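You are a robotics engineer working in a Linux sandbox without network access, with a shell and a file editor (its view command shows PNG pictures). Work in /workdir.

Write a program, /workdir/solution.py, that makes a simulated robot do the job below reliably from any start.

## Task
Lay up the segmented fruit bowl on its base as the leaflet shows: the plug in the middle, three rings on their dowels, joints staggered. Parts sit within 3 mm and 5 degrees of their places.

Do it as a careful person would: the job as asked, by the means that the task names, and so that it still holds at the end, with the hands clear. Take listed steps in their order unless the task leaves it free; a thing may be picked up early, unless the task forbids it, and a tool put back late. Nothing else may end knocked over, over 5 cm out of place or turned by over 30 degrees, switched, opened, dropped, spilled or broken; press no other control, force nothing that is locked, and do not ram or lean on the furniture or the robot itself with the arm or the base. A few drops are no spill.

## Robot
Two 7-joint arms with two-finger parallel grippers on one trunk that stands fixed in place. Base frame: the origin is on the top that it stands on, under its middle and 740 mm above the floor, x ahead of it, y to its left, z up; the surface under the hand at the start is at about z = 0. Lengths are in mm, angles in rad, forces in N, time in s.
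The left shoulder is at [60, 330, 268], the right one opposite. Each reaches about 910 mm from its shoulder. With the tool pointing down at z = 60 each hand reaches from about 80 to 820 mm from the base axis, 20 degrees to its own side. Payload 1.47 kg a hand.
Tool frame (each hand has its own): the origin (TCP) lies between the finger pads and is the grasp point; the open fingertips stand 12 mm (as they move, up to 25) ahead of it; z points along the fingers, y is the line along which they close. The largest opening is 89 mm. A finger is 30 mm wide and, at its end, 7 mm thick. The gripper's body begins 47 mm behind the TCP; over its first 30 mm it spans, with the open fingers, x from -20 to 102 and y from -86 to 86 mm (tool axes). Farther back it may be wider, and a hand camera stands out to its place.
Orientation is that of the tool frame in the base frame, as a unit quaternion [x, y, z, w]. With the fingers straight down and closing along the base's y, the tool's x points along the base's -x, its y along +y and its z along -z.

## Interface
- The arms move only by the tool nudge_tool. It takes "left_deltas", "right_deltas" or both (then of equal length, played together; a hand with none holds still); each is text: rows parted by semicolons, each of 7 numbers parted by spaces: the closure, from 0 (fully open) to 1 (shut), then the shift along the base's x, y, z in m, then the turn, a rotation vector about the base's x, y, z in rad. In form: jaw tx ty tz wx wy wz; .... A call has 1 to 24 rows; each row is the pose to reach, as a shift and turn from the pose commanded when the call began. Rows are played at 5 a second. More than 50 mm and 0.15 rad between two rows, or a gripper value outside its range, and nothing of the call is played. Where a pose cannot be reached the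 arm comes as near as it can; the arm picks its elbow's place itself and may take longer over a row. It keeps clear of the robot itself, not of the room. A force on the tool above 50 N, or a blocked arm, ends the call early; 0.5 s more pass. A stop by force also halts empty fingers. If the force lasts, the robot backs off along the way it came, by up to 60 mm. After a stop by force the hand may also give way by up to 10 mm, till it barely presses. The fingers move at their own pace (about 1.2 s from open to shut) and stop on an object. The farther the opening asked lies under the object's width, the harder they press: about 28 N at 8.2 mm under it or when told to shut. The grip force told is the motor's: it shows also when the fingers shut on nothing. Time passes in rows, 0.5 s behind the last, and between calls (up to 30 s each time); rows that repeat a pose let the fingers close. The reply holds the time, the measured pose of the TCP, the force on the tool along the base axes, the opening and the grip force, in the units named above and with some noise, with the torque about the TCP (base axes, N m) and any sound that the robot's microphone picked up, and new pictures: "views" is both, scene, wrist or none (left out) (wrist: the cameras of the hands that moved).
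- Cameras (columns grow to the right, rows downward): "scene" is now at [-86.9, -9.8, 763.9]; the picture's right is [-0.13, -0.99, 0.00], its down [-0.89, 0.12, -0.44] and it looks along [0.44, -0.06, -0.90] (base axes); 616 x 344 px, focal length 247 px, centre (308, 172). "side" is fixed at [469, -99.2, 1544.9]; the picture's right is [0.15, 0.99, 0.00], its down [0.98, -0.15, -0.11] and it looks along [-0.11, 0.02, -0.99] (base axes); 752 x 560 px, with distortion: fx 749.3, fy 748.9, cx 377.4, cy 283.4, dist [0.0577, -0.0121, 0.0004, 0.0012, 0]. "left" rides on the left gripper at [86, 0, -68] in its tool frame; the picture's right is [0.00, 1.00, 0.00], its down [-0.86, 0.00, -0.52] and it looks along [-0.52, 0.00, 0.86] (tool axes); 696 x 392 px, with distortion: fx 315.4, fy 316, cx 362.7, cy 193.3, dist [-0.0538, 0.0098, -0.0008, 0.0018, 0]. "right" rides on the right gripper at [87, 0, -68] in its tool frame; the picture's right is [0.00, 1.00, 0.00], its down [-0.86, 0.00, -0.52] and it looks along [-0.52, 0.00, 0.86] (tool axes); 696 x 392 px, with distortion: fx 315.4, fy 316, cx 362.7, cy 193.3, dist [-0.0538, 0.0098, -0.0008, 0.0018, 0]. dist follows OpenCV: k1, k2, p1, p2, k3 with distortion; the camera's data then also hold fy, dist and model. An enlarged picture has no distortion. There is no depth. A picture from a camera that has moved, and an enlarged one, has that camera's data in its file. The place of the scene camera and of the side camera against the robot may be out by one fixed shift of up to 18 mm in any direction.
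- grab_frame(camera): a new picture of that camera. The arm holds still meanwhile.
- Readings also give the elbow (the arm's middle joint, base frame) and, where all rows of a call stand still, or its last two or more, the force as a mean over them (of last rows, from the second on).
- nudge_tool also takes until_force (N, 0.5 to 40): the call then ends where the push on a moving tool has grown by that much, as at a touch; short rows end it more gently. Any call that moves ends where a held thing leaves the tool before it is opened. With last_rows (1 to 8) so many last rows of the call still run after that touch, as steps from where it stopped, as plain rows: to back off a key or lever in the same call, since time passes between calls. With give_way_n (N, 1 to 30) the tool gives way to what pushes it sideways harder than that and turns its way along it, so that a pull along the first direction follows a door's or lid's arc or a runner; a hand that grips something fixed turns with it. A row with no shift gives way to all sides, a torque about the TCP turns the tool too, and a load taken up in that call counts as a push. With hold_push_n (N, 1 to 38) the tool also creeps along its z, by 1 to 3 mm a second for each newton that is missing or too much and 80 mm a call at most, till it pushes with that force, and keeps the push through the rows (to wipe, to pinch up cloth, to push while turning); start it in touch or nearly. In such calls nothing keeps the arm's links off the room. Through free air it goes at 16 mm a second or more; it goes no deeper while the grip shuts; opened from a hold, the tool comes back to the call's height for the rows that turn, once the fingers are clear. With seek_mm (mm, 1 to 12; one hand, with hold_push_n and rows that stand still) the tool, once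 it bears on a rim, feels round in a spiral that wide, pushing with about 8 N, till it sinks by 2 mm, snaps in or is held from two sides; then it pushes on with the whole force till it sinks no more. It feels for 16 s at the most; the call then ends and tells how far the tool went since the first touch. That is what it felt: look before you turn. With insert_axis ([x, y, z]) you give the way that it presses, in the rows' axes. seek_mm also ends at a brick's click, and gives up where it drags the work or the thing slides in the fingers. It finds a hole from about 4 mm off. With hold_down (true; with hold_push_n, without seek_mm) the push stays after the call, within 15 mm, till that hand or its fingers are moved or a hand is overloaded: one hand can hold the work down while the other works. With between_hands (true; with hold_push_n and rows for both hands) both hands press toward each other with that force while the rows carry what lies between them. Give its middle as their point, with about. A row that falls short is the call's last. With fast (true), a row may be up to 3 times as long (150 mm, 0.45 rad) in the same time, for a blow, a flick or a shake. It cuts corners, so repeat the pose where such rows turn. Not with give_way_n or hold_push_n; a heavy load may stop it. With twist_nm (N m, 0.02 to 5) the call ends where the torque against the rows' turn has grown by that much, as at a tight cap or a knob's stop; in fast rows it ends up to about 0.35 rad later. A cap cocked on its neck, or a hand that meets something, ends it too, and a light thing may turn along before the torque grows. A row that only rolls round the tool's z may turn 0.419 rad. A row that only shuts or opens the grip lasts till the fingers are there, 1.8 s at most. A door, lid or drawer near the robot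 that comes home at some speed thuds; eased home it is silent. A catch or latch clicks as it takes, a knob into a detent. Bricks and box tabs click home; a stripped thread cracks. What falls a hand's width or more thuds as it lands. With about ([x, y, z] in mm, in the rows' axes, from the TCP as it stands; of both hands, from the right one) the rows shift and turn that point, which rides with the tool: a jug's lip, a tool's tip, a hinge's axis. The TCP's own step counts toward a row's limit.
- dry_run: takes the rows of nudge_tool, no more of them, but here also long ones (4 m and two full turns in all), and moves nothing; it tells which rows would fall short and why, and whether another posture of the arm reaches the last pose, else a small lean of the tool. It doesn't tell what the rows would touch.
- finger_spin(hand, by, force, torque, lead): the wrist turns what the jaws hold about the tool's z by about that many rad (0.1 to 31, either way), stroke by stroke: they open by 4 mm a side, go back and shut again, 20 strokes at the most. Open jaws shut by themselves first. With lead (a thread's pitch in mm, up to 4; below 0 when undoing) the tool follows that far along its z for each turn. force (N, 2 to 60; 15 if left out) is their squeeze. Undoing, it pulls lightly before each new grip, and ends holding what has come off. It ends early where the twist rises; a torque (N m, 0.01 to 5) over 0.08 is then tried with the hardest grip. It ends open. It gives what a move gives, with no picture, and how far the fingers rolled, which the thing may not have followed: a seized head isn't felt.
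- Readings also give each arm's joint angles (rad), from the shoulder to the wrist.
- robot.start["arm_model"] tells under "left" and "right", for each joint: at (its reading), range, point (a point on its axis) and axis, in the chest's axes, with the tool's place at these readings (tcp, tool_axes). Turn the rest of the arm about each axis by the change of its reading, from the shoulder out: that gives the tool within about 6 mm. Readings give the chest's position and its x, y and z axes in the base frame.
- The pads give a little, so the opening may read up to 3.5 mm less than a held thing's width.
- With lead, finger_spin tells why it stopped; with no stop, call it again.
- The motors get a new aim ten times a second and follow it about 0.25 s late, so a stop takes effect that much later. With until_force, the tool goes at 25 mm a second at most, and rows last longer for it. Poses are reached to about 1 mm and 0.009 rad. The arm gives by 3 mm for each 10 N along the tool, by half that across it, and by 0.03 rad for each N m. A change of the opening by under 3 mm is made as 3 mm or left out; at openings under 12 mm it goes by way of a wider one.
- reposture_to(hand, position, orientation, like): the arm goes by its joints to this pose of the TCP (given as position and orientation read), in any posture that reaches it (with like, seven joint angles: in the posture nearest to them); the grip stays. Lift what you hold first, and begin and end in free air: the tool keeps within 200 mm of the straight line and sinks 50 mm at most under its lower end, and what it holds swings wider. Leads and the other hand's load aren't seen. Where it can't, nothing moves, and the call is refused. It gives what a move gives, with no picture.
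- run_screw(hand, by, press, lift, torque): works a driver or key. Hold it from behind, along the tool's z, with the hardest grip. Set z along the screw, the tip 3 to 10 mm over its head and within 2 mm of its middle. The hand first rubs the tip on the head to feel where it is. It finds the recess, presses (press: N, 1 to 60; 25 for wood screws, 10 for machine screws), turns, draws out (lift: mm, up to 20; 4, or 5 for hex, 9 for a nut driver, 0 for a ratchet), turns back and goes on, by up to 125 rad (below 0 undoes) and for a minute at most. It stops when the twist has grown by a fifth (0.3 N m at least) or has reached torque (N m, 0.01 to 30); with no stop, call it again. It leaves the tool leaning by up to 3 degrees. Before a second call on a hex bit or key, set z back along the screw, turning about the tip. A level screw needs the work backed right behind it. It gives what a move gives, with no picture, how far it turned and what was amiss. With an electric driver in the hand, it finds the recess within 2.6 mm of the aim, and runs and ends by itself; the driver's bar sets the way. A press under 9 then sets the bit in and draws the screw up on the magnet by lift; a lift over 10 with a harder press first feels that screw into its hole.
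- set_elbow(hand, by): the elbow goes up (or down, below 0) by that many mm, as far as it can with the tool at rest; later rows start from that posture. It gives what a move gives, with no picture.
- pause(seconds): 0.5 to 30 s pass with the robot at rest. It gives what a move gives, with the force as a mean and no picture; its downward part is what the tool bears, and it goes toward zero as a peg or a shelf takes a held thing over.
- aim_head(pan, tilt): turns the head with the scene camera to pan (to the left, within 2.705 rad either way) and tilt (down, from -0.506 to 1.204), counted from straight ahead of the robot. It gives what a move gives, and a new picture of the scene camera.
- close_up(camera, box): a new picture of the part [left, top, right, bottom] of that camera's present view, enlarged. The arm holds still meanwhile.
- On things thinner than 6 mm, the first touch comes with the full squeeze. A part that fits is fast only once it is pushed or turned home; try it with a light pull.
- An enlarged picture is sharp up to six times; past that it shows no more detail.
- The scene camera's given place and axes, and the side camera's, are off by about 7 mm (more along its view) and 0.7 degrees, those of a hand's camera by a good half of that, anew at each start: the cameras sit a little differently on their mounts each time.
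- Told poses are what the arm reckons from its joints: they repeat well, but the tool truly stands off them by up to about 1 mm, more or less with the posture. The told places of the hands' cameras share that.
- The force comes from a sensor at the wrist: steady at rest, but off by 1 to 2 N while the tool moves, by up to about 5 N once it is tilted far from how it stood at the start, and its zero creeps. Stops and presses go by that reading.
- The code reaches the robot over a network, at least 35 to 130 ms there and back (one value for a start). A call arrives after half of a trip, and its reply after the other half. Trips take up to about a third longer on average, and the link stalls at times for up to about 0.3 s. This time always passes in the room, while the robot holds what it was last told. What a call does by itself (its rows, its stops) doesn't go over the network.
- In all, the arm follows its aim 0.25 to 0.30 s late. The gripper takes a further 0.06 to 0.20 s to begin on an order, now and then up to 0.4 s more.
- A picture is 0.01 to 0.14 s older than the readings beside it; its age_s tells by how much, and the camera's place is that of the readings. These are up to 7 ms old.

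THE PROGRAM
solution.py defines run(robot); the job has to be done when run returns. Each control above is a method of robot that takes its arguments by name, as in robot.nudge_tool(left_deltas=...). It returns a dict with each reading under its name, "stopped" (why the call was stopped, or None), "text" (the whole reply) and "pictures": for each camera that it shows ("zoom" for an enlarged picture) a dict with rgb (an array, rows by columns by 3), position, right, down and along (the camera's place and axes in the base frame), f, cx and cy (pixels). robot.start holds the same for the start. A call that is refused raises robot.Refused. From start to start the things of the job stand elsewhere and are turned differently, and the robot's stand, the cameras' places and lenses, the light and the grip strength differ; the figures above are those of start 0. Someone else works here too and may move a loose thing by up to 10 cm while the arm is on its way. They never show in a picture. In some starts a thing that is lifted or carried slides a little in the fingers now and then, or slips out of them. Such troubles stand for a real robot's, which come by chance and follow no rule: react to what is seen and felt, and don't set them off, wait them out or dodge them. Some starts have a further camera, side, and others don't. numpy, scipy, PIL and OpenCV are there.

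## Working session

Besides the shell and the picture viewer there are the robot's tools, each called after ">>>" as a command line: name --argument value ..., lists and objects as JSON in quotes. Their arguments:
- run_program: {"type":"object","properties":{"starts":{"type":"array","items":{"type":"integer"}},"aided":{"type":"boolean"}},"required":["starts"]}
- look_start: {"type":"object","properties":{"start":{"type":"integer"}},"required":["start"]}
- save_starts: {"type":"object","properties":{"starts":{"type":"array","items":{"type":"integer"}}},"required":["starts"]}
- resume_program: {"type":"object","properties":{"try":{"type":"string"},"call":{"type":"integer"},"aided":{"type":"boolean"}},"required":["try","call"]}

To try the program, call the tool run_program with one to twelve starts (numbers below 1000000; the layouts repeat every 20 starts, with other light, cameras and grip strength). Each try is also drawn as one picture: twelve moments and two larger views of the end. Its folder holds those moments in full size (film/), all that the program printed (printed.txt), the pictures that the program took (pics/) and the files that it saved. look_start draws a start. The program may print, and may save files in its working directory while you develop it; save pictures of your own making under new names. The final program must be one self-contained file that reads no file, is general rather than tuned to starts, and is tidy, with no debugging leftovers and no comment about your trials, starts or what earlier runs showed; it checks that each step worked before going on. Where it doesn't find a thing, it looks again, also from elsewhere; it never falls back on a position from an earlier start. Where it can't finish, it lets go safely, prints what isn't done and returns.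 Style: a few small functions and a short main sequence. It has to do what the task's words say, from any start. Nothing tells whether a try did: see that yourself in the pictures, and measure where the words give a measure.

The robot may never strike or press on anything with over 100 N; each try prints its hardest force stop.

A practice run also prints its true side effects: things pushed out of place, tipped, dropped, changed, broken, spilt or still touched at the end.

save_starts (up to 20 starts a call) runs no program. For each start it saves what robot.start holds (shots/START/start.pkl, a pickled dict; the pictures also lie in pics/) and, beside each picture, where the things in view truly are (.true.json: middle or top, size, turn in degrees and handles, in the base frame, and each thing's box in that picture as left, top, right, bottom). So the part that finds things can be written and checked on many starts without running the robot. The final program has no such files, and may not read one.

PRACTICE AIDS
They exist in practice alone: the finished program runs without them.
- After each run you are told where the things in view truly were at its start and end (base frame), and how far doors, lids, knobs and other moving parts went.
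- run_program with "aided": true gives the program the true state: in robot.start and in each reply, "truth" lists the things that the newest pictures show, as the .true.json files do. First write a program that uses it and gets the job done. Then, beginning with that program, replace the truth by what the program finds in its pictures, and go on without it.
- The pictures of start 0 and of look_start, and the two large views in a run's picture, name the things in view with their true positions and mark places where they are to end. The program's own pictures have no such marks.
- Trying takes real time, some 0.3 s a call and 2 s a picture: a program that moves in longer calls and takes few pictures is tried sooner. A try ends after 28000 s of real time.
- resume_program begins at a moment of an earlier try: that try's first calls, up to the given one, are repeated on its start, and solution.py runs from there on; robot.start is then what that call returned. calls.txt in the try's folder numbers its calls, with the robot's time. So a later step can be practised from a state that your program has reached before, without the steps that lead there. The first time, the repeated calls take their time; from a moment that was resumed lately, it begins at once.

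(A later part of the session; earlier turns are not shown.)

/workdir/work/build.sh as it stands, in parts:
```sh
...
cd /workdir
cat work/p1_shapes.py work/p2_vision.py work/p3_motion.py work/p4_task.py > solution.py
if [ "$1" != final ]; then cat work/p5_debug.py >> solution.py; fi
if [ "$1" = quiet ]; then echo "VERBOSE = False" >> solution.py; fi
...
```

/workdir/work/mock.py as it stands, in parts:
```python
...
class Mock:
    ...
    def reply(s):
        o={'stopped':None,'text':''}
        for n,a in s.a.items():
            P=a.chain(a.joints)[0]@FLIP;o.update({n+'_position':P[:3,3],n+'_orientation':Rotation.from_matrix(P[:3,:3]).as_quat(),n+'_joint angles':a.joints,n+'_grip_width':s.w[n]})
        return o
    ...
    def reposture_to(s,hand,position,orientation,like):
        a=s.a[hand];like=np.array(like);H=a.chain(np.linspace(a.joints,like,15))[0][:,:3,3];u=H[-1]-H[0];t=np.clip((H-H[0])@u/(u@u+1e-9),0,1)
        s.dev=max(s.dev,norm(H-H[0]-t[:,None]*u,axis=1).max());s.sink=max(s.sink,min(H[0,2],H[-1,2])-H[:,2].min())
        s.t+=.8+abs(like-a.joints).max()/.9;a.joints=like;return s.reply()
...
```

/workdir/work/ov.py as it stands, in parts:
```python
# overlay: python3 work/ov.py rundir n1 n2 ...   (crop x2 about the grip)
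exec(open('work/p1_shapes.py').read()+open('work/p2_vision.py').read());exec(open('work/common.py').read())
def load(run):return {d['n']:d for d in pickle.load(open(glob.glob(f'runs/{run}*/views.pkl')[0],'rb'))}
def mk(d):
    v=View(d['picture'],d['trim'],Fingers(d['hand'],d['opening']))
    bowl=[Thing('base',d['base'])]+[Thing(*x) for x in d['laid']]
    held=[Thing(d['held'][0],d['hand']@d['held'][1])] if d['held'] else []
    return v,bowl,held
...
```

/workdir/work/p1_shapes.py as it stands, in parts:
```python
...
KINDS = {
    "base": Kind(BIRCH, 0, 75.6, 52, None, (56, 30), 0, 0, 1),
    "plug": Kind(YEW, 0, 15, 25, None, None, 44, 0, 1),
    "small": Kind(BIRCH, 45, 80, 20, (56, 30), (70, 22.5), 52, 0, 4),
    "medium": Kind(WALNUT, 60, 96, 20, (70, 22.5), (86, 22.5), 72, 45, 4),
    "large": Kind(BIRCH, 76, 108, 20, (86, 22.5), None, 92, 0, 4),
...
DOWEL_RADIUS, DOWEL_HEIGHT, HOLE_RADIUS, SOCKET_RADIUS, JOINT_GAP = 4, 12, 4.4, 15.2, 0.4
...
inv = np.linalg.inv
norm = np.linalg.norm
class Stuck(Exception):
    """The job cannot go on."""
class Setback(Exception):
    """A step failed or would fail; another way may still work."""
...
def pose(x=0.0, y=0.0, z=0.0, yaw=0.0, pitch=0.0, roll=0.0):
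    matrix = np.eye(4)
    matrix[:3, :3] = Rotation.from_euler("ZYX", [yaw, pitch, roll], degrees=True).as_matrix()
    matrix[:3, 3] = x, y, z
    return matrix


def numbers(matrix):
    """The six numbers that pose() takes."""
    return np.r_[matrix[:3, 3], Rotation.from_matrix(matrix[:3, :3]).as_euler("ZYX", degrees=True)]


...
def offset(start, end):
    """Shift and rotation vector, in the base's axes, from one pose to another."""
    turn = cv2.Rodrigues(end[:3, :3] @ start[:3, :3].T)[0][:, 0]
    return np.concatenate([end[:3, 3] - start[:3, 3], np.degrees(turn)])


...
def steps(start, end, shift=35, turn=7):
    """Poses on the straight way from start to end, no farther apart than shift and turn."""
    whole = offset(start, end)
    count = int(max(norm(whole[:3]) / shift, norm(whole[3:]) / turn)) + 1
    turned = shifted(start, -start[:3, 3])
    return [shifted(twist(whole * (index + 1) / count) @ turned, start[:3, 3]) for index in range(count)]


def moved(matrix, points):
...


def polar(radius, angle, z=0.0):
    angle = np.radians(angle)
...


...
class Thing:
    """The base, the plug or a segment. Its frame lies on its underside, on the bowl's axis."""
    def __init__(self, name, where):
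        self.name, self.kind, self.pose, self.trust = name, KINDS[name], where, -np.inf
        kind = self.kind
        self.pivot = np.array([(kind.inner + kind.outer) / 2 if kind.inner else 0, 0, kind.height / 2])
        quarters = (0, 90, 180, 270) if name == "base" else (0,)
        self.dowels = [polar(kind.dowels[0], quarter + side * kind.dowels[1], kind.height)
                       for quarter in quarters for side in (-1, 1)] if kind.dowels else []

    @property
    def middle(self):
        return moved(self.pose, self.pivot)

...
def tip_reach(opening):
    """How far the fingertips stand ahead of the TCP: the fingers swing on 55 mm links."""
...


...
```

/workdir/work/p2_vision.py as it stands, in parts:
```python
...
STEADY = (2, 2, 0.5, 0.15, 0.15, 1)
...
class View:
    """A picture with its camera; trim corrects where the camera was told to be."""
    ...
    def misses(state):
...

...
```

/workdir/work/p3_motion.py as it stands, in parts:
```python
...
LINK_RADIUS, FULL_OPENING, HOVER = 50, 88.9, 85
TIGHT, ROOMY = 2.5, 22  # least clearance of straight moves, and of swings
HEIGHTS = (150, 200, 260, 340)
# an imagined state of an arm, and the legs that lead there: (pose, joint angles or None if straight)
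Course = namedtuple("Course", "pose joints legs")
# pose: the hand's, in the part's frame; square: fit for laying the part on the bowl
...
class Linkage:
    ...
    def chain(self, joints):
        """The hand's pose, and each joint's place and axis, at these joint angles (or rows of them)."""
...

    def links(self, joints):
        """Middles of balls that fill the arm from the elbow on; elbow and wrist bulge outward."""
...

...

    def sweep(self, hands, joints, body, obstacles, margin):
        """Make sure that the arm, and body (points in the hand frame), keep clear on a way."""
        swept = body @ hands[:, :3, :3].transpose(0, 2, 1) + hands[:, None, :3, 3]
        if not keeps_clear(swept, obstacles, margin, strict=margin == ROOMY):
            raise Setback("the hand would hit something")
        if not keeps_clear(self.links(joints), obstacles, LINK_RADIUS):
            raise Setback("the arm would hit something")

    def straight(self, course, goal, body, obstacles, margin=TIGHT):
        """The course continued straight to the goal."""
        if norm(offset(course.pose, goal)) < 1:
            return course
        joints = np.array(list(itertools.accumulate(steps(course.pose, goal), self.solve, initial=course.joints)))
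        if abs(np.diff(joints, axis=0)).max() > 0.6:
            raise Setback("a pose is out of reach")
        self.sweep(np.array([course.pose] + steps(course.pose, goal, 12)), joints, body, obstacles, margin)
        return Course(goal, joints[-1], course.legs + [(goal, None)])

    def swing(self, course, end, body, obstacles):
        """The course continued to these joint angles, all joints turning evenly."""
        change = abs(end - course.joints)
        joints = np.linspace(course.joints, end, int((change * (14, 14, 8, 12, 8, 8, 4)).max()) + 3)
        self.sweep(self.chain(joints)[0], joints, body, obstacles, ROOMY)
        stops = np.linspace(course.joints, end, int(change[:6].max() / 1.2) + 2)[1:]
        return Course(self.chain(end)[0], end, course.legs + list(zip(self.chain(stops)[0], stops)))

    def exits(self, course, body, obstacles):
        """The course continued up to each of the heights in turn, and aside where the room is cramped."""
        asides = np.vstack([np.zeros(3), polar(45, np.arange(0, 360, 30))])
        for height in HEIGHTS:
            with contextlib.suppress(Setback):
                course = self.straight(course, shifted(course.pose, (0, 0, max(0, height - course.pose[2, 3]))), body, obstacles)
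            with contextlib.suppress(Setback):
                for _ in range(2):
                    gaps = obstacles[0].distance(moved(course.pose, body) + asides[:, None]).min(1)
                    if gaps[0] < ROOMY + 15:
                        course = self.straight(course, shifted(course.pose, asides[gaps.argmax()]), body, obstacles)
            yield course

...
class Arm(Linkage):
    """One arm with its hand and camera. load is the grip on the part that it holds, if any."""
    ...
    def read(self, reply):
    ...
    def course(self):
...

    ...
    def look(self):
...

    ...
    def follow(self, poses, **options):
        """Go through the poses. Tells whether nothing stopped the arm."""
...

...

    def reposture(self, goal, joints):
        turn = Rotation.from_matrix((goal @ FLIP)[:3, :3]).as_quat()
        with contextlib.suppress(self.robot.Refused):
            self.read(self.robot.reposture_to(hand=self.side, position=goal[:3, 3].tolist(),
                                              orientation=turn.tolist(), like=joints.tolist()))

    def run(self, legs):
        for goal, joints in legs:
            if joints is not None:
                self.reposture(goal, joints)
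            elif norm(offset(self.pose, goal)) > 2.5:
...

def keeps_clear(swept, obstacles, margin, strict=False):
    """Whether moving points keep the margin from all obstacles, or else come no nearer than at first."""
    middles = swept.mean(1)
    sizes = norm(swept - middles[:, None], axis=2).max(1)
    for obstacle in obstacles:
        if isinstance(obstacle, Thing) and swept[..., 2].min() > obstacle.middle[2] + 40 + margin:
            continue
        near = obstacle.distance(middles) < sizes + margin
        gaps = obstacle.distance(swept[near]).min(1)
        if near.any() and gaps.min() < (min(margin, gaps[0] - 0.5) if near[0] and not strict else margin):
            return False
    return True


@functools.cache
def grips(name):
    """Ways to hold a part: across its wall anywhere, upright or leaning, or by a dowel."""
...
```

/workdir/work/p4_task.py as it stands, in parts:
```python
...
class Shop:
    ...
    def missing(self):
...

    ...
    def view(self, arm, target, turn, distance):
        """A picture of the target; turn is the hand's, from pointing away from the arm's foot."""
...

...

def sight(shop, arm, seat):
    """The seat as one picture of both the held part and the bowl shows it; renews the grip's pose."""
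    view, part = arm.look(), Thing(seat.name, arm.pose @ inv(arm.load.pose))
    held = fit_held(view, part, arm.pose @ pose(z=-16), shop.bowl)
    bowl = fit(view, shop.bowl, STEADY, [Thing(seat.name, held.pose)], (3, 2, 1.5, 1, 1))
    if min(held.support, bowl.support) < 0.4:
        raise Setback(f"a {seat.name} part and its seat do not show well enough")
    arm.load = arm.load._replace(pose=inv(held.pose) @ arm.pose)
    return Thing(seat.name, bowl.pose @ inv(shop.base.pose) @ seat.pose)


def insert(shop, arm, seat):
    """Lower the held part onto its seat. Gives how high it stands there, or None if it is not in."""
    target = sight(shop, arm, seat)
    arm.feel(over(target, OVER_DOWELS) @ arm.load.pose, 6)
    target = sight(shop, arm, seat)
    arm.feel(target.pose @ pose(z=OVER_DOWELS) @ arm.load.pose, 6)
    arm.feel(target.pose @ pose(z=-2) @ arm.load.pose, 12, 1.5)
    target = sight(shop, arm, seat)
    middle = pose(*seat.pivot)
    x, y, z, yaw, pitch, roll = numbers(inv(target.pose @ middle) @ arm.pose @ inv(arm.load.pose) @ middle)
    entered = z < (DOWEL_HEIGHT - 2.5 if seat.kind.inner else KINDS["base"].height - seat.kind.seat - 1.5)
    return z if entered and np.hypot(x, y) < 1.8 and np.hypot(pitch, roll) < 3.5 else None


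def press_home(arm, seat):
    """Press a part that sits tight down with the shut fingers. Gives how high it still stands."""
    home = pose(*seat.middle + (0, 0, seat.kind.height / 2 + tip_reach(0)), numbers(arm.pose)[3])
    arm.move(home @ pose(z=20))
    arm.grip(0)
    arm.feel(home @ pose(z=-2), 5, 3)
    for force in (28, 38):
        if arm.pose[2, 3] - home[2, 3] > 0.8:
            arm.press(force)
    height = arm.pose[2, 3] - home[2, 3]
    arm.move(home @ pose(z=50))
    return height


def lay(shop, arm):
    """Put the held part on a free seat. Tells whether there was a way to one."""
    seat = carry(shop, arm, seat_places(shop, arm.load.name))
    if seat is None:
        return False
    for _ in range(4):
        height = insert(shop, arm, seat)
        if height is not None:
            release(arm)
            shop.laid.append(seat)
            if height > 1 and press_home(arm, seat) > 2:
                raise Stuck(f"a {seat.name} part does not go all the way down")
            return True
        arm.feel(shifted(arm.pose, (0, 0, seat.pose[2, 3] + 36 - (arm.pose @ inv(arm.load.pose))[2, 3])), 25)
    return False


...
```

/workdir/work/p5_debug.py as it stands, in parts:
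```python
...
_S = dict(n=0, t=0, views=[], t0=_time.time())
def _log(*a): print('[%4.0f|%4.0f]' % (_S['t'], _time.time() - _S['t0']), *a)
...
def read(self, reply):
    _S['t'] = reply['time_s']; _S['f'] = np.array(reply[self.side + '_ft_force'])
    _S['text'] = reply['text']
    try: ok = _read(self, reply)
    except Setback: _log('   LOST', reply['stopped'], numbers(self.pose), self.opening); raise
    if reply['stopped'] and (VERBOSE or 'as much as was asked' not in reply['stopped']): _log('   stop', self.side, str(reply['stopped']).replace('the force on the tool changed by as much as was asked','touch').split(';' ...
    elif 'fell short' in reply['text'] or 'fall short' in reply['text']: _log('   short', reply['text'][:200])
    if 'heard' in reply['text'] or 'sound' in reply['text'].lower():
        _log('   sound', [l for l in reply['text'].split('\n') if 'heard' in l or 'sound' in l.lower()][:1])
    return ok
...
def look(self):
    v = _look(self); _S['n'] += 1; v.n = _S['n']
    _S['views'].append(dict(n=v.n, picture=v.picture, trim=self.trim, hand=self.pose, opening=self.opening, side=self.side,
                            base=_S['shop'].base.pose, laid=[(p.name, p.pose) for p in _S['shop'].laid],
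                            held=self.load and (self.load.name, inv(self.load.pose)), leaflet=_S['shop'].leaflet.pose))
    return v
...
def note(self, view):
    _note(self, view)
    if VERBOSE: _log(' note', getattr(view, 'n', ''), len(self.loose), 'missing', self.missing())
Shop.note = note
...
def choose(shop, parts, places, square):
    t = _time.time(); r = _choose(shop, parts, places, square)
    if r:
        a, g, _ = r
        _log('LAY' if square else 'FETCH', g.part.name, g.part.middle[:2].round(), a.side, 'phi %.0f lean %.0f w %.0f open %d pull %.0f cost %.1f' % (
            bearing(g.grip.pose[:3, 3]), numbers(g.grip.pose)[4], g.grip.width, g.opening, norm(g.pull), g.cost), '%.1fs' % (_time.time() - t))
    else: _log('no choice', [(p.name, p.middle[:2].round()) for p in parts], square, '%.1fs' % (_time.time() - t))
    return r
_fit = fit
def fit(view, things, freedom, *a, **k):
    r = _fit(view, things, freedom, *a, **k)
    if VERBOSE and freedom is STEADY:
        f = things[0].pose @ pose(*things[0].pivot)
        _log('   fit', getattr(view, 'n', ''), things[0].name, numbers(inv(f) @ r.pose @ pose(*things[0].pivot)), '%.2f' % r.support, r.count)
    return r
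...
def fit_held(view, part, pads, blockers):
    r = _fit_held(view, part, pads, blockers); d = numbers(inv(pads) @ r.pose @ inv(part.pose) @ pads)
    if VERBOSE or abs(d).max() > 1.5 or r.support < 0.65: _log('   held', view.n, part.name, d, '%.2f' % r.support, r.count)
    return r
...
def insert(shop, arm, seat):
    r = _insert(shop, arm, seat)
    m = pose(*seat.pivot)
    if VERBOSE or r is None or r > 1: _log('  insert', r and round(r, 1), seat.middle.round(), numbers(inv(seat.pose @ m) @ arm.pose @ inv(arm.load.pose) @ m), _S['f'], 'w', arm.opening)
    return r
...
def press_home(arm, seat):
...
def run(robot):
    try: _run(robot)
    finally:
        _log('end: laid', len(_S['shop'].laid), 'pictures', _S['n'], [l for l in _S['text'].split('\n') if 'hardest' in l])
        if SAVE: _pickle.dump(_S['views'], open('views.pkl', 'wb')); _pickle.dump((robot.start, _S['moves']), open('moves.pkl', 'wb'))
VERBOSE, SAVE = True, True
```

>>> run_program --starts '[10]'

```text
start 10: the program ran to its end; ended at 541 s after 354 calls; force stops 0; side effects: none; picture: runs/013_start10/film.png
truly, at the start (base frame, mm): yew plug middle [147.0, 95.0, 13.0], turned 168.0 degrees; small birch segment middle [231.0, 197.0, 16.0], turned -152.0 degrees; small birch segment middle [337.0, 491.0, 16.0], turned 1.0 degrees; small birch segment middle [191.0, 22.0, 16.0], turned -85.0 degrees; small birch segment middle [510.0, -175.0, 16.0], turned 105.0 degrees; medium walnut segment middle [261.0, 408.0, 16.0], turned -177.0 degrees; medium walnut segment middle [445.0, 315.0, 16.0], turned 2.0 degrees; medium walnut segment middle [387.0, -44.0, 16.0], turned -166.0 degrees; medium walnut segment middle [547.0, -295.0, 16.0], turned -120.0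 degrees; large birch segment middle [353.0, 316.0, 10.0], turned -8.0 degrees; large birch segment middle [549.0, 469.0, 10.0], turned -109.0 degrees; large birch segment middle [228.0, -148.0, 10.0], turned 98.0 degrees; large birch segment middle [314.0, -293.0, 10.0], turned 143.0 degrees; bowl leaflet middle [602.0, 170.0, 133.0], turned -87.0 degrees
truly, at the end (base frame, mm): yew plug middle [350.0, 108.0, 56.0], turned -32.0 degrees; small birch segment middle [350.0, 51.0, 68.0], turned -90.0 degrees; small birch segment middle [294.0, 107.0, 68.0], turned 180.0 degrees; small birch segment middle [406.0, 107.0, 68.0], turned 0.0 degrees; small birch segment middle [350.0, 163.0, 68.0], turned 90.0 degrees; medium walnut segment middle [398.0, 57.0, 88.0], turned -45.0 degrees; medium walnut segment middle [302.0, 156.0, 88.0], turned 134.0 degrees; medium walnut segment middle [301.0, 58.0, 88.0], turned -135.0 degrees; medium walnut segment middle [400.0, 155.0, 88.0], turned 44.0 degrees; large birch segment middle [269.0, 108.0, 102.0], turned 179.0 degrees; large birch segment middle [351.0, 187.0, 102.0], turned 90.0 degrees; large birch segment middle [349.0, 26.0, 102.0], turned -91.0 degrees; large birch segment middle [431.0, 106.0, 102.0], turned -1.0 degrees; rack leaflet middle [322.0, 841.0, 133.0], turned 180.0 degrees
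1  0.2  0.1 -0. ] 0.89 154
[ 399| 333]    fit 52 base [ 1.   0.7 -0.6  0.1 -0.   0. ] 0.72 739
[ 399| 333]   insert 0.0 [258. 107. 102.] [-1.3 -0.1 -0.6  0.3  0.3  0.1] [-1.7  2.   4.6] w 33.2
[ 406| 343] LAY large [ 226. -137.] left phi 0 lean 0 w 33 open 47 pull 0 cost 0.0 0.3s
[ 414| 348]  note 53 3 missing []
[ 429| 360]    held 54 large [ 0.6  0.1 -0.3  0.  -0.1  0. ] 0.93 154
[ 429| 360]    fit 54 base [-0.4  0.6 -1.   0.1 -0.1 -0.1] 0.83 1034
[ 431| 363]    held 55 large [-0.1  0.1 -0.2  0.1 -0.1  0. ] 0.93 153
[ 431| 363]    fit 55 base [-0.3  0.5 -0.7  0.  -0.1 -0. ] 0.79 878
[ 435| 373]    held 56 large [-0.3  0.1 -0.2 -0.1 -0.   0. ] 0.92 155
[ 435| 373]    fit 56 base [ 0.1  0.4 -0.8 -0.  -0.1 -0. ] 0.76 738
[ 435| 373]   insert 0.0 [350.  15. 102.] [-0.4 -0.1 -0.7 -0.3  0.1  0. ] [-0.5  1.1  3.2] w 33.2
[ 442| 382] LAY large [ 305. -287.] right phi 0 lean 0 w 33 open 47 pull 0 cost 0.0 0.2s
[ 449| 386]  note 57 2 missing []
[ 462| 397]    LOST stopped (right hand): the held thing left the tool; the commanded pose is now the measured one [ 351.5 -125.7  208.2  125.5   -2.3   -2.2] 0.0
a large part slipped out of the right hand
[ 464| 399]  note 58 2 missing []
[ 467| 401] LAY large [ 363. -124.] right phi 0 lean 0 w 33 open 47 pull 0 cost 0.0 0.3s
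[ 473| 406]  note 59 2 missing []
[ 485| 417]    held 60 large [ 0.2  0.  -0.1  0.3  0.1  0. ] 0.88 149
[ 485| 417]    fit 60 base [ 0.4 -0.2 -0.8  0.2 -0.1 -0.1] 0.84 1165
[ 488| 420]    held 61 large [-0.1 -0.2 -0.2  0.1  0.   0. ] 0.89 150
[ 488| 420]    fit 61 base [ 0.3 -0.1 -0.7  0.2 -0.  -0.1] 0.84 988
[ 492| 430]    held 62 large [ 0.3  0.1 -0.2 -0.  -0.1  0. ] 0.95 149
[ 492| 430]    fit 62 base [ 0.2 -0.3 -0.6  0.1  0.  -0.1] 0.81 838
[ 492| 430]   insert 0.5 [442. 107. 102.] [ 0.1  0.3 -0.2  0.4 -0.2  0.1] [-0.3 -0.8  3.3] w 33.2
[ 497| 439] LAY large [545. 458.] left phi 0 lean 0 w 33 open 41 pull 0 cost 1.0 0.1s
[ 506| 445]  note 63 1 missing []
[ 527| 466]    held 64 large [ 0.1  0.3 -7.7  0.7  0.1 -0.4] 0.83 163
[ 527| 466]    fit 64 base [ 1.2 -0.9 -1.3 -0.5  0.2 -0.2] 0.73 1084
[ 529| 469]    held 65 large [-0.2 -0.1 -0.1  0.  -0.  -0. ] 0.82 163
[ 529| 469]    fit 65 base [ 0.9 -0.9 -1.2 -0.5  0.2 -0.2] 0.72 952
[ 533| 490]    held 66 large [ 0.1  0.1  0.1  0.1 -0.  -0. ] 0.80 165
[ 533| 490]    fit 66 base [ 0.9 -0.9 -0.8 -0.9  0.2 -0.1] 0.72 825
[ 533| 490]   insert 0.3 [349. 199. 102.] [-0.6 -2.5 -0.8 -0.6  0.6  0.1] [-3.8  1.7  6.7] w 33.2
[ 541| 499] end: laid 13 pictures 66 []
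```

View /workdir/runs/013_start10/film.png

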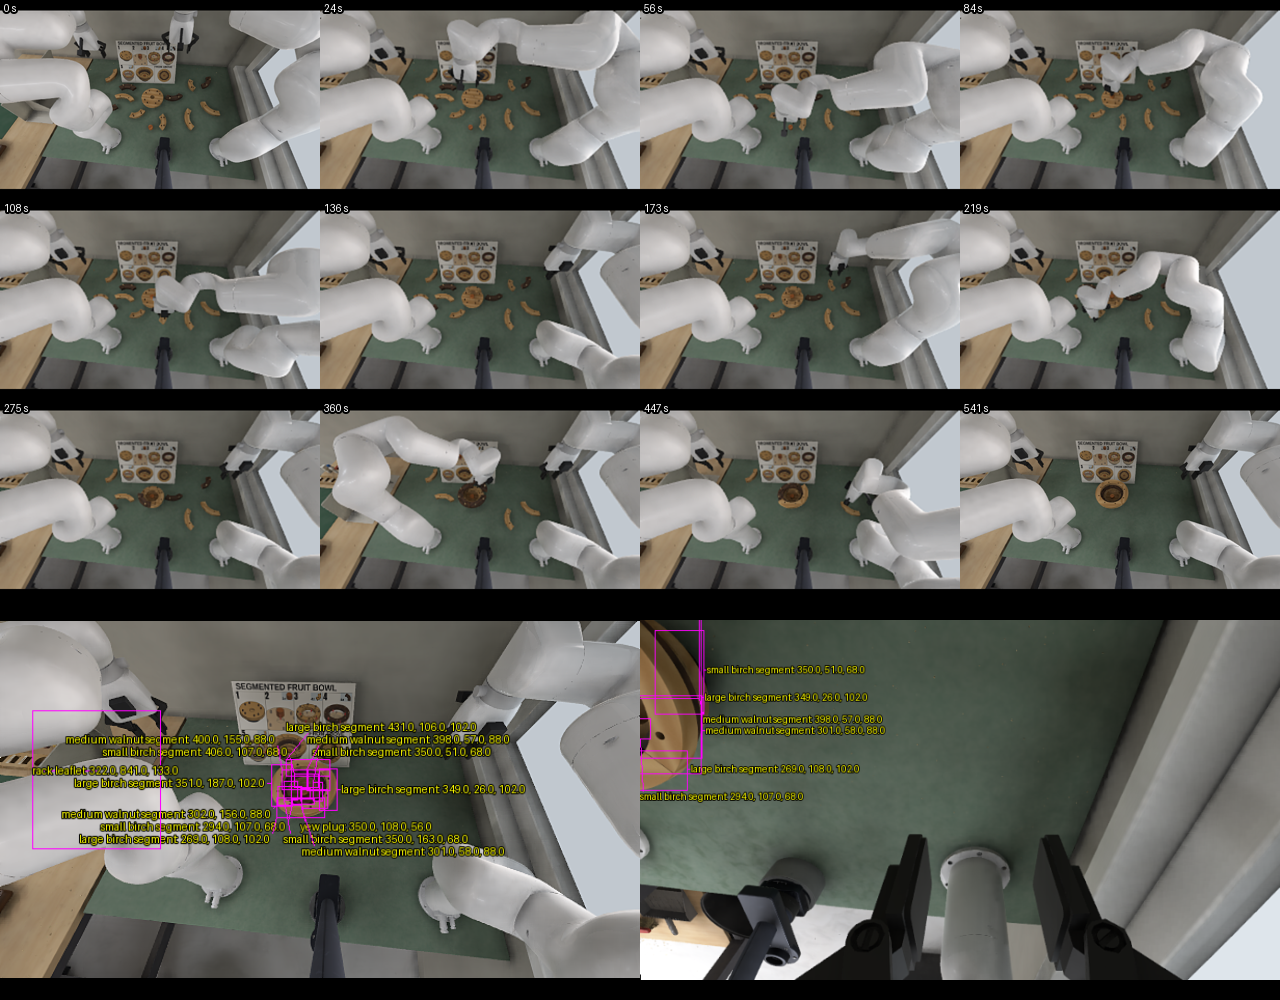

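```bash
cd /workdir && grep -v "note\|fit " runs/013_start10/printed.txt | cut -c1-170 | head -90
```

```text
[  18|  13] calib 4 [1.37, 0.11, -0.41, 0.26, -0.3, -0.17] [349.7 106.7  -0. ] err 0.41
[  32|  22] calib 4 [-3.26, -0.53, -3.52, -0.07, 0.22, -0.19] [349.5 106.8   0.1] err 0.20
[  37|  34] bearings: views 9 leaflet [504.5 166.8   3. ] missing [] l[228, -137] p[147, 94] s[191, 15] s[225, 193] m[379, -46] l[364, 314] m[453, 316] m[252, 408] s[509,
[  50|  39] LAY plug [147.  94.] right phi 0 lean 0 w 30 open 44 pull 0 cost 0.0 0.3s
[  72|  54]    held 11 plug [ 2.   0.3 -1.4 -0.4  1.   0.1] 0.93 74
[  74|  56]    held 12 plug [ 0.4  0.1  0.3  0.   0.  -0. ] 0.81 74
[  78|  58]    stop right stopped in row 12 (right hand): touch [350.9 107.3  84.7 160.7  -1.4   0.6] [0.1 0.3 0.3]
[  78|  59]    held 13 plug [ 0.2 -0.   0.  -0.  -0.   0. ] 0.88 51
[  78|  59]   insert 3.3 [350. 107.  56.] [ 1.2 -0.7  2.9 -0.  -0.2  0.5] [0.1 0.3 0.3] w 30.0
[  86|  62]    stop right stopped in row 8 (right hand): touch [349.3 106.8  97.9 160.7   0.2   0.4] [-0.4  0.2  0.3]
[  89|  64]   pressed -0.7
[  92|  67] LAY small [192.  15.] right phi 0 lean 0 w 38 open 52 pull 0 cost 0.0 0.6s
[ 112|  80]    held 15 small [ 0.8 -0.1 -0.7  0.1  0.2  0. ] 0.80 197
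[ 114|  82]    held 16 small [ 0.2 -0.   0.  -0.1 -0.1 -0. ] 0.88 196
[ 117|  84]    stop right stopped in row 9 (right hand): touch [411.6 107.6  90.3 -90.    0.   -0.5] [-0.5 -0.7  0.4]
[ 117|  85]    held 17 small [ 0.1 -0.1 -0.1 -0.  -0.  -0. ] 0.91 196
[ 117|  85]   insert None [412. 107.  62.] [ 0.5 -0.4  9.4 -0.   0.4 -0. ] [-0.5 -0.7  0.4] w 37.6
[ 119|  87]    held 18 small [ 0.2 -0.2 -0.   0.1  0.  -0. ] 0.92 196
[ 121|  88]    held 19 small [ 0.2  0.1  0.2 -0.1 -0.1 -0. ] 0.94 196
[ 124|  91]    stop right stopped in row 9 (right hand): touch [411.2 107.7  89.8 -89.7  -0.1  -0.2] [ 0.  -0.4 -0.4]
[ 124|  91]    held 20 small [-0.2  0.  -0.   0.  -0.  -0. ] 0.93 196
[ 124|  91]   insert 9.2 [412. 107.  62.] [ 0.  -0.6  9.   0.3  0.2 -0.1] [ 0.  -0.4 -0.4] w 37.6
[ 133|  95]    stop right stopped in row 8 (right hand): touch [412.8 108.   96.6 -89.7  -0.2   0.1] [-0.4 -0.2  0.2]
[ 134|  96]   pressed 0.2
[ 136|  98] LAY small [343. 492.] left phi 0 lean 0 w 38 open 52 pull 0 cost 0.0 0.4s
[ 157| 113]    held 22 small [ 0.5  0.3 -0.5  0.2  0.2  0. ] 0.77 202
[ 159| 115]    held 23 small [ 0.2  0.1 -0.2  0.1  0.   0. ] 0.85 203
[ 162| 119]    held 24 small [-0.  -0.   0.2  0.  -0.1  0. ] 0.85 204
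[ 162| 119]   insert -0.2 [287. 107.  62.] [-0.1 -0.2 -0.7 -0.   0.3  0. ] [2.5 1.7 1.7] w 37.6
[ 169| 123] LAY small [ 509. -168.] right phi 0 lean 0 w 38 open 52 pull 0 cost 0.0 0.3s
[ 190| 139]    held 26 small [ 0.8 -0.5 -0.4 -0.5  0.1  0. ] 0.86 199
[ 192| 141]    held 27 small [-0.6  0.3 -0.4 -0.  -0.  -0. ] 0.91 196
[ 195| 145]    held 28 small [ 0.4  0.1  0.3 -0.2 -0.   0. ] 0.93 181
[ 195| 145]   insert -0.4 [349. 169.  62.] [ 0.5 -0.2 -0.5 -0.2  0.1  0. ] [-0.6 -1.2  1.9] w 37.6
[ 201| 148] LAY small [225. 193.] right phi 0 lean 0 w 38 open 52 pull 0 cost 0.0 0.2s
[ 205| 150]    REFUSED right [225.4 193.4 150.1 -61.5   0.   -0. ] [ 3. -1.  3. 21.  0. 12. -4.] [ 9.  4.  4. 18. -2. 10. -7.] it found no way there; nothing moved
the right arm was stopped on its way
[ 207| 151] LAY small [225. 193.] right phi -12 lean 0 w 38 open 52 pull 0 cost 1.0 0.2s
[ 228| 166]    held 30 small [ 0.5  0.1 -0.4 -0.   0.1  0. ] 0.88 195
[ 230| 168]    held 31 small [-0.3  0.1 -0.1  0.  -0.   0. ] 0.90 195
[ 234| 173]    held 32 small [ 0.3 -0.3 -0.1  0.1  0.   0. ] 0.90 195
[ 234| 173]   insert 0.2 [350.  44.  62.] [-1.   0.1 -0.3  0.1 -0.2 -0.1] [-2.7 -0.1  2.6] w 37.6
[ 240| 177] LAY medium [453. 316.] left phi 0 lean 0 w 38 open 52 pull 0 cost 0.0 0.5s
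[ 261| 194]    held 34 medium [ 0.6 -0.2 -0.3  0.1  0.1  0. ] 0.80 193
[ 263| 196]    held 35 medium [-0.3  0.  -0.4 -0.1  0.  -0. ] 0.81 194
[ 267| 201]    held 36 medium [ 0.4 -0.  -0.1 -0.   0.  -0. ] 0.78 196
[ 267| 201]   insert 0.1 [294. 162.  82.] [-0.9 -1.1 -1.   0.3  0.1 -0. ] [0.6 1.  1.9] w 38.0
[ 274| 205] LAY medium [ 542. -303.] right phi 0 lean 0 w 38 open 52 pull 0 cost 0.0 0.5s
[ 296| 223]    held 38 medium [ 1.  -1.1 -1.5  1.3  0.2  0.1] 0.86 189
[ 299| 225]    held 39 medium [-0.   0.7  0.9 -0.  -0.2 -0. ] 0.81 191
[ 303| 231]    held 40 medium [-0.5 -0.1 -0.1 -0.   0.1  0. ] 0.92 193
[ 303| 231]   insert -0.0 [405. 162.  82.] [ 0.6 -0.7 -0.6  0.1  0.1  0. ] [-0.9 -0.8  3.8] w 37.6
[ 308| 235] LAY medium [379. -46.] right phi 0 lean 0 w 38 open 52 pull 0 cost 0.8 0.3s
[ 326| 248]    held 42 medium [ 0.3 -0.1 -0.5  0.6  0.2 -0. ] 0.77 192
[ 329| 251]    held 43 medium [ 0.6  0.3 -0.1  0.2 -0.1 -0. ] 0.86 193
[ 333| 257]    held 44 medium [-0.2 -0.1 -0.2  0.1  0.1 -0. ] 0.84 193
[ 333| 257]   insert 0.3 [295.  52.  82.] [-1.3 -0.9 -0.6  0.4  0.1  0.1] [-1.1 -2.3  4.3] w 37.6
[ 339| 264] LAY medium [252. 408.] left phi -5 lean 15 w 38 open 52 pull 0 cost 1.5 0.2s
[ 360| 283]    held 46 medium [ 0.6  0.2 -1.8  1.9 -0.6 -0.4] 0.75 161
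[ 362| 285]    held 47 medium [-0.1  0.3  0.2  0.  -0.1 -0. ] 0.76 161
[ 366| 299]    held 48 medium [ 0.3 -0.3  0.4  0.1  0.1 -0. ] 0.76 161
[ 366| 299]   insert -0.6 [405.  52.  82.] [-0.  -0.6 -0.9  0.3 -0.2  0.1] [-1.1  0.2  2.6] w 38.0
[ 374| 307] LAY large [364. 313.] left phi 0 lean 0 w 33 open 47 pull 0 cost 0.0 0.4s
[ 393| 323]    held 50 large [ 0.4  0.5 -0.4 -0.1 -0.  -0. ] 0.86 153
[ 395| 325]    held 51 large [ 0.   0.1 -0.1  0.1  0.1 -0. ] 0.92 153
[ 399| 333]    held 52 large [-0.1 -0.2  0.1  0.2  0.1 -0. ] 0.89 154
[ 399| 333]   insert 0.0 [258. 107. 102.] [-1.3 -0.1 -0.6  0.3  0.3  0.1] [-1.7  2.   4.6] w 33.2
[ 406| 343] LAY large [ 226. -137.] left phi 0 lean 0 w 33 open 47 pull 0 cost 0.0 0.3s
[ 429| 360]    held 54 large [ 0.6  0.1 -0.3  0.  -0.1  0. ] 0.93 154
[ 431| 363]    held 55 large [-0.1  0.1 -0.2  0.1 -0.1  0. ] 0.93 153
[ 435| 373]    held 56 large [-0.3  0.1 -0.2 -0.1 -0.   0. ] 0.92 155
[ 435| 373]   insert 0.0 [350.  15. 102.] [-0.4 -0.1 -0.7 -0.3  0.1  0. ] [-0.5  1.1  3.2] w 33.2
[ 442| 382] LAY large [ 305. -287.] right phi 0 lean 0 w 33 open 47 pull 0 cost 0.0 0.2s
[ 462| 397]    LOST stopped (right hand): the held thing left the tool; the commanded pose is now the measured one [ 351.5 -125.7  208.2  125.5   -2.3   -2.2] 0.0
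a large part slipped out of the right hand
[ 467| 401] LAY large [ 363. -124.] right phi 0 lean 0 w 33 open 47 pull 0 cost 0.0 0.3s
[ 485| 417]    held 60 large [ 0.2  0.  -0.1  0.3  0.1  0. ] 0.88 149
[ 488| 420]    held 61 large [-0.1 -0.2 -0.2  0.1  0.   0. ] 0.89 150
[ 492| 430]    held 62 large [ 0.3  0.1 -0.2 -0.  -0.1  0. ] 0.95 149
[ 492| 430]   insert 0.5 [442. 107. 102.] [ 0.1  0.3 -0.2  0.4 -0.2  0.1] [-0.3 -0.8  3.3] w 33.2
[ 497| 439] LAY large [545. 458.] left phi 0 lean 0 w 33 open 41 pull 0 cost 1.0 0.1s
[ 527| 466]    held 64 large [ 0.1  0.3 -7.7  0.7  0.1 -0.4] 0.83 163
[ 529| 469]    held 65 large [-0.2 -0.1 -0.1  0.  -0.  -0. ] 0.82 163
[ 533| 490]    held 66 large [ 0.1  0.1  0.1  0.1 -0.  -0. ] 0.80 165
[ 533| 490]   insert 0.3 [349. 199. 102.] [-0.6 -2.5 -0.8 -0.6  0.6  0.1] [-3.8  1.7  6.7] w 33.2
[ 541| 499] end: laid 13 pictures 66 []
```

```bash
cd /workdir/work && df -h /workdir | tail -1; du -sh ../runs/013_start10/* | head; python3 - <<'EOF'
s=open('p3_motion.py').read()
def rep(a,b):
    global s
    assert s.count(a)==1,a
    s=s.replace(a,b)
a=s.index("    def sweep(self");b=s.index("    def exits(self")
s=s[:a]+'''    def straight(self, course, goal, body, obstacles, margin=TIGHT):
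        """The course continued straight to the goal; body (points in the hand frame) must keep clear."""
        if norm(offset(course.pose, goal)) < 1:
            return course
        joints = np.array(list(itertools.accumulate(steps(course.pose, goal), self.solve, initial=course.joints)))
        hands = np.array([course.pose] + steps(course.pose, goal, 12))
        if (abs(np.diff(joints, axis=0)).max() > 0.6 or not keeps_clear(swept(hands, body), obstacles, margin)
                or not keeps_clear(self.links(joints), obstacles, LINK_RADIUS)):
            raise Setback(f"the {self.side} arm has no clear way")
        return Course(goal, joints[-1], course.legs + [(goal, None)])

    def swing(self, course, end, body, obstacles):
        """The course continued to these joint angles, all joints turning evenly, or by way of a bend."""
        for bend in [[]] + [[(course.joints + end) / 2 + bend] for bend in BENDS]:
            corners = [course.joints, *bend, end]
            joints = np.vstack([course.joints, *spaced(corners, (14, 14, 8, 12, 8, 8, 4))])
            if keeps_clear(self.links(joints), obstacles, LINK_RADIUS):
                if not keeps_clear(swept(self.chain(joints)[0], body), obstacles, ROOMY, strict=True):
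                    break
                stops = np.vstack(spaced(corners, [0.85] * 6 + [0]))
                return Course(self.chain(end)[0], end, course.legs + list(zip(self.chain(stops)[0], stops)))
        raise Setback(f"the {self.side} arm has no clear way")

'''+s[b:]
rep("HEIGHTS = (150, 200, 260, 340)\n","""HEIGHTS = (150, 200, 260, 340)
BENDS = np.array([(-0.5, 0, 0.5, 0, 0, 0, 0), (0.5, 0, -0.5, 0, 0, 0, 0), (0, 0.35, 0, -0.6, 0, 0.25, 0)])
""")
rep("if gaps[0] < ROOMY + 15:","if gaps[0] < 55:")
rep('''        with contextlib.suppress(self.robot.Refused):
            self.read(self.robot.reposture_to(hand=self.side, position=goal[:3, 3].tolist(),
                                              orientation=turn.tolist(), like=joints.tolist()))
''','''        try:
            self.read(self.robot.reposture_to(hand=self.side, position=goal[:3, 3].tolist(),
                                              orientation=turn.tolist(), like=joints.tolist()))
        except self.robot.Refused:
            hands = [self.pose, *self.chain(*spaced([self.joints, joints], 4))[0]]
            self.follow([step for start, end in zip(hands, hands[1:]) for step in steps(start, end)])
''')
rep("def keeps_clear(swept, obstacles",'''def spaced(corners, density):
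    """Joint angles from each corner to the next, about so many for each rad."""
    return [np.linspace(start, end, int((abs(end - start) * density).max()) + 2)[1:]
            for start, end in zip(corners, corners[1:])]


def swept(hands, body):
    return body @ hands[:, :3, :3].transpose(0, 2, 1) + hands[:, None, :3, 3]


def keeps_clear(points, obstacles''')
a=s.index("    middles = swept.mean(1)");b=s.index("@functools.cache\ndef grips")
s=s[:a]+s[a:b].replace("swept","points")+s[b:]
open('p3_motion.py','w').write(s)

s=open('p4_task.py').read()
rep('''    held = fit_held(view, part, arm.pose @ pose(z=-16), shop.bowl)
    bowl = fit(view, shop.bowl, STEADY, [Thing(seat.name, held.pose)], (3, 2, 1.5, 1, 1))
''','''    held = fit_held(view, part, arm.pose @ pose(z=-16), shop.bowl[-3:])
    below = shop.bowl[-8:]
    bowl = fit(view, below, STEADY, [Thing(seat.name, held.pose)], (3, 2, 1.5, 1, 1))
''')
rep("bowl.pose @ inv(shop.base.pose) @ seat.pose","bowl.pose @ inv(below[0].pose) @ seat.pose")
rep('''    middle = pose(*seat.pivot)
    x, y, z, yaw, pitch, roll = numbers(inv(target.pose @ middle) @ arm.pose @ inv(arm.load.pose) @ middle)
    entered = z < (DOWEL_HEIGHT - 2.5 if seat.kind.inner else KINDS["base"].height - seat.kind.seat - 1.5)
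    return z if entered and np.hypot(x, y) < 1.8 and np.hypot(pitch, roll) < 3.5 else None
''','''    misses = moved(inv(target.pose) @ arm.pose @ inv(arm.load.pose), seat.mouths) - seat.mouths
    height = misses[:, 2].max()
    depth = DOWEL_HEIGHT if seat.kind.inner else KINDS["base"].height - seat.kind.seat
    return height if height < depth - 1.5 and norm(misses[:, :2], axis=1).max() < 2.2 else None
''')
rep('''    home = pose(*seat.middle + (0, 0, seat.kind.height / 2 + tip_reach(0)), numbers(arm.pose)[3])
''','''    spot = seat.mouths.mean(0) + (4 if seat.kind.inner else 0, 0, seat.kind.height + tip_reach(0))
    home = pose(*moved(seat.pose, spot), numbers(arm.pose)[3])
''')
rep('''            if height > 1 and press_home(arm, seat) > 2:
                raise Stuck(f"a {seat.name} part does not go all the way down")
''','''            if height > 1.2 and press_home(arm, seat) > 2:
                raise Stuck(f"a {seat.name} part does not go all the way down")
            seated(shop, arm.look(), seat)
''')
rep("def lay(shop, arm):",'''def seated(shop, view, seat):
    """Whether the view shows a part on this seat."""
    others = [thing for thing in shop.bowl[-8:] if thing is not seat]
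    return fit(view, [seat], STEADY, others, (2.5, 1.5, 1)).support > 0.5


def lay(shop, arm):''')
open('p4_task.py','w').write(s)

s=open('p1_shapes.py').read()
rep('''                       for quarter in quarters for side in (-1, 1)] if kind.dowels else []
''','''                       for quarter in quarters for side in (-1, 1)] if kind.dowels else []
        # where it first meets its seat: its two holes, or its lower rim
        self.mouths = (polar(kind.holes[0], (-kind.holes[1], kind.holes[1])) if kind.holes else
                       polar(kind.outer, (0, 120, 240)))
''')
open('p1_shapes.py','w').write(s)

s=open('p5_debug.py').read()
a=s.index("def reposture(");b=s.index("_init = ")
s=s[:a]+'''_reposture = Arm.reposture
def reposture(self, goal, joints):
    n = len(_S.get('moves', [])); j = self.joints; _reposture(self, goal, joints)
    if len(_S.get('moves', [])) > n: _log('   REFUSED', self.side, numbers(goal), (j * 10).round(), (joints * 10).round(), 'then off by %.0f' % norm(offset(self.pose, goal)))
    elif abs(joints - self.joints).max() > 0.4: _log('   joints differ', self.side, (joints * 10).round(), (self.joints * 10).round())
Arm.reposture = reposture
_seated = seated
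def seated(shop, view, seat):
    r = _seated(shop, view, seat)
    if not r or _S['sup'] < 0.7: _log('   seated?', view.n, r, '%.2f' % _S['sup'])
    return r
_take = take
def take(shop, arm, *a):
    _take(shop, arm, *a); _S['lift'] = (_S['t'], arm.pose[:3, 3])
'''+s[b:]
rep("    r = _fit(view, things, freedom, *a, **k)\n","    r = _fit(view, things, freedom, *a, **k); _S['sup'] = r.support\n")
rep("numbers(self.pose), self.opening); raise","numbers(self.pose), self.opening, 'after %.1f s' % (_S['t'] - _S.get('lift', [0])[0]), _S.get('lift')); raise")
rep("_log('   LOST', reply['stopped'],","_log('   LOST',")
rep("dict(n=v.n, picture=v.picture,","dict(n=v.n, picture={**v.picture, 'rgb': cv2.imencode('.png', v.picture['rgb'])[1]},")
rep("    if VERBOSE and freedom is STEADY:","    if VERBOSE and freedom is STEADY and r.support < 0.65:")
rep("if VERBOSE or abs(d).max() > 1.5 or r.support < 0.65:","if abs(d).max() > 2.5 or r.support < 0.68:")
rep("    if VERBOSE: _log(' note'","    if VERBOSE and self.missing() and self.laid: _log(' note'")
rep("if VERBOSE or r is None or r > 1:","if r is None or r > 1.2:")
rep("if reply['stopped'] and (VERBOSE or 'as much as was asked' not in reply['stopped']):","if reply['stopped'] and 'as much as was asked' not in reply['stopped']:")
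rep("        _log('LAY' if square","        _S['n_lay'] = _S.get('n_lay', 0) + 1\n        _log('LAY' if square")
rep("        if SAVE:","        print('\\n' * 3 + '.' * 2500)\n        _log('end: laid', len(_S['shop'].laid), 'picks', _S.get('n_lay'), [l for l in _S['text'].split('\\n') if 'hardest' in l])\n        if SAVE:")
s=s.replace("        print('\\n' * 3 + '.' * 2500)\n","        print(' ' * 2600)\n")
open('p5_debug.py','w').write(s)
s=open('ov.py').read()
rep("    v=View(d['picture'],","    if d['picture']['rgb'].ndim<3:d['picture']['rgb']=cv2.imdecode(d['picture']['rgb'],1)\n    v=View(d['picture'],")
open('ov.py','w').write(s)
s=open('mock.py').read()
rep("def sight(","def seated(*a):return True\ndef sight(")
open('mock.py','w').write(s)
EOF
(timeout 400 python3 mock.py 0 1 2 4 5 6 7 8 11 13 > o1.txt 2>&1 &) ; timeout 400 python3 mock.py 9 10 12 14 15 16 17 18 19 3 > o2.txt 2>&1; sleep 5; cut -c1-120 o1.txt o2.txt | grep -v "^  " | uniq -c | head -40; ./build.sh
```

```text
/dev/vda        252G  1.8G   80G   3% /
8.0K	../runs/013_start10/calls.txt
2.5M	../runs/013_start10/film
1.4M	../runs/013_start10/film.png
3.6M	../runs/013_start10/moves.pkl
23M	../runs/013_start10/pics
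12K	../runs/013_start10/printed.txt
64K	../runs/013_start10/solution.py
52M	../runs/013_start10/views.pkl
      1 0 cpu 8 robot 428 dev 126 sink 9 FETCH medium[440. -61.] r phi-24 lean0 w38 o52 p15 c3.0; FETCH medium[ 422. -218.] r ph
      1 Not done: no small part was found within reach
      1 1 cpu 3 robot 126 dev 69 sink 0 
      1 the right arm has no clear way
      1 2 cpu 6 robot 356 dev 139 sink 5 lay small[ 583. -177.] r phi18 lean15 w38 o52 p0 c2.5
      1 4 cpu 11 robot 424 dev 166 sink 24 FETCH large[321. 194.] l phi0 lean0 w33 o47 p15 c1.5; FETCH small[ 207. -325.] r phi1
      1 5 cpu 6 robot 367 dev 89 sink 20 
      1 6 cpu 8 robot 360 dev 131 sink 6 lay small[ 244. -219.] r phi6 lean15 w38 o52 p0 c2.5
      1 7 cpu 6 robot 375 dev 96 sink 3 FETCH small[462. 120.] l phi-23 lean0 w8 o22 p0 c7.0
      1 8 cpu 6 robot 372 dev 87 sink 6 lay small[216. 402.] l phi18 lean15 w38 o52 p0 c2.5
      1 11 cpu 9 robot 458 dev 113 sink 16 FETCH medium[327.   5.] l phi-23 lean0 w8 o22 p15 c9.9; FETCH small[ 267. -348.] r ph
      1 13 cpu 7 robot 425 dev 87 sink 5 FETCH small[ 255. -333.] r phi-11 lean30 w38 o52 p0 c3.0; lay medium[187. 430.] l phi-1
      1 9 cpu 8 robot 431 dev 157 sink 23 FETCH medium[ 320. -109.] r phi12 lean0 w38 o52 p0 c1.4; lay small[ 215. -300.] l phi-
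      1 10 cpu 6 robot 370 dev 108 sink 9 
      1 12 cpu 7 robot 421 dev 116 sink 6 FETCH large[ 186. -316.] l phi8 lean30 w33 o47 p0 c3.0; lay small[  27. -145.] r phi-6
      1 14 cpu 8 robot 387 dev 89 sink 2 FETCH medium[333.  -8.] r phi-23 lean0 w8 o22 p0 c7.0; lay large[ 227. -205.] l phi-8 l
      1 15 cpu 11 robot 428 dev 128 sink 4 FETCH plug[263. 370.] l phi20 lean15 w30 o44 p0 c1.5; lay small[251.  32.] r phi-6 le
      1 16 cpu 6 robot 355 dev 96 sink 1 lay small[ 274. -289.] r phi-18 lean15 w38 o52 p0 c2.5; lay medium[173. 444.] l phi17 l
      1 17 cpu 9 robot 439 dev 72 sink 4 FETCH medium[ 460. -127.] r phi5 lean15 w38 o52 p15 c2.5; FETCH large[346. -51.] r phi0
      1 18 cpu 6 robot 361 dev 104 sink 0 
      1 19 cpu 8 robot 389 dev 124 sink 22 FETCH small[192. 389.] l phi-30 lean15 w38 o52 p0 c3.5
      1 3 cpu 7 robot 427 dev 89 sink 1 FETCH large[455.  -2.] r phi0 lean0 w33 o47 p15 c1.0; lay plug[289. -21.] r phi0 lean0 w
1353 solution.py
```

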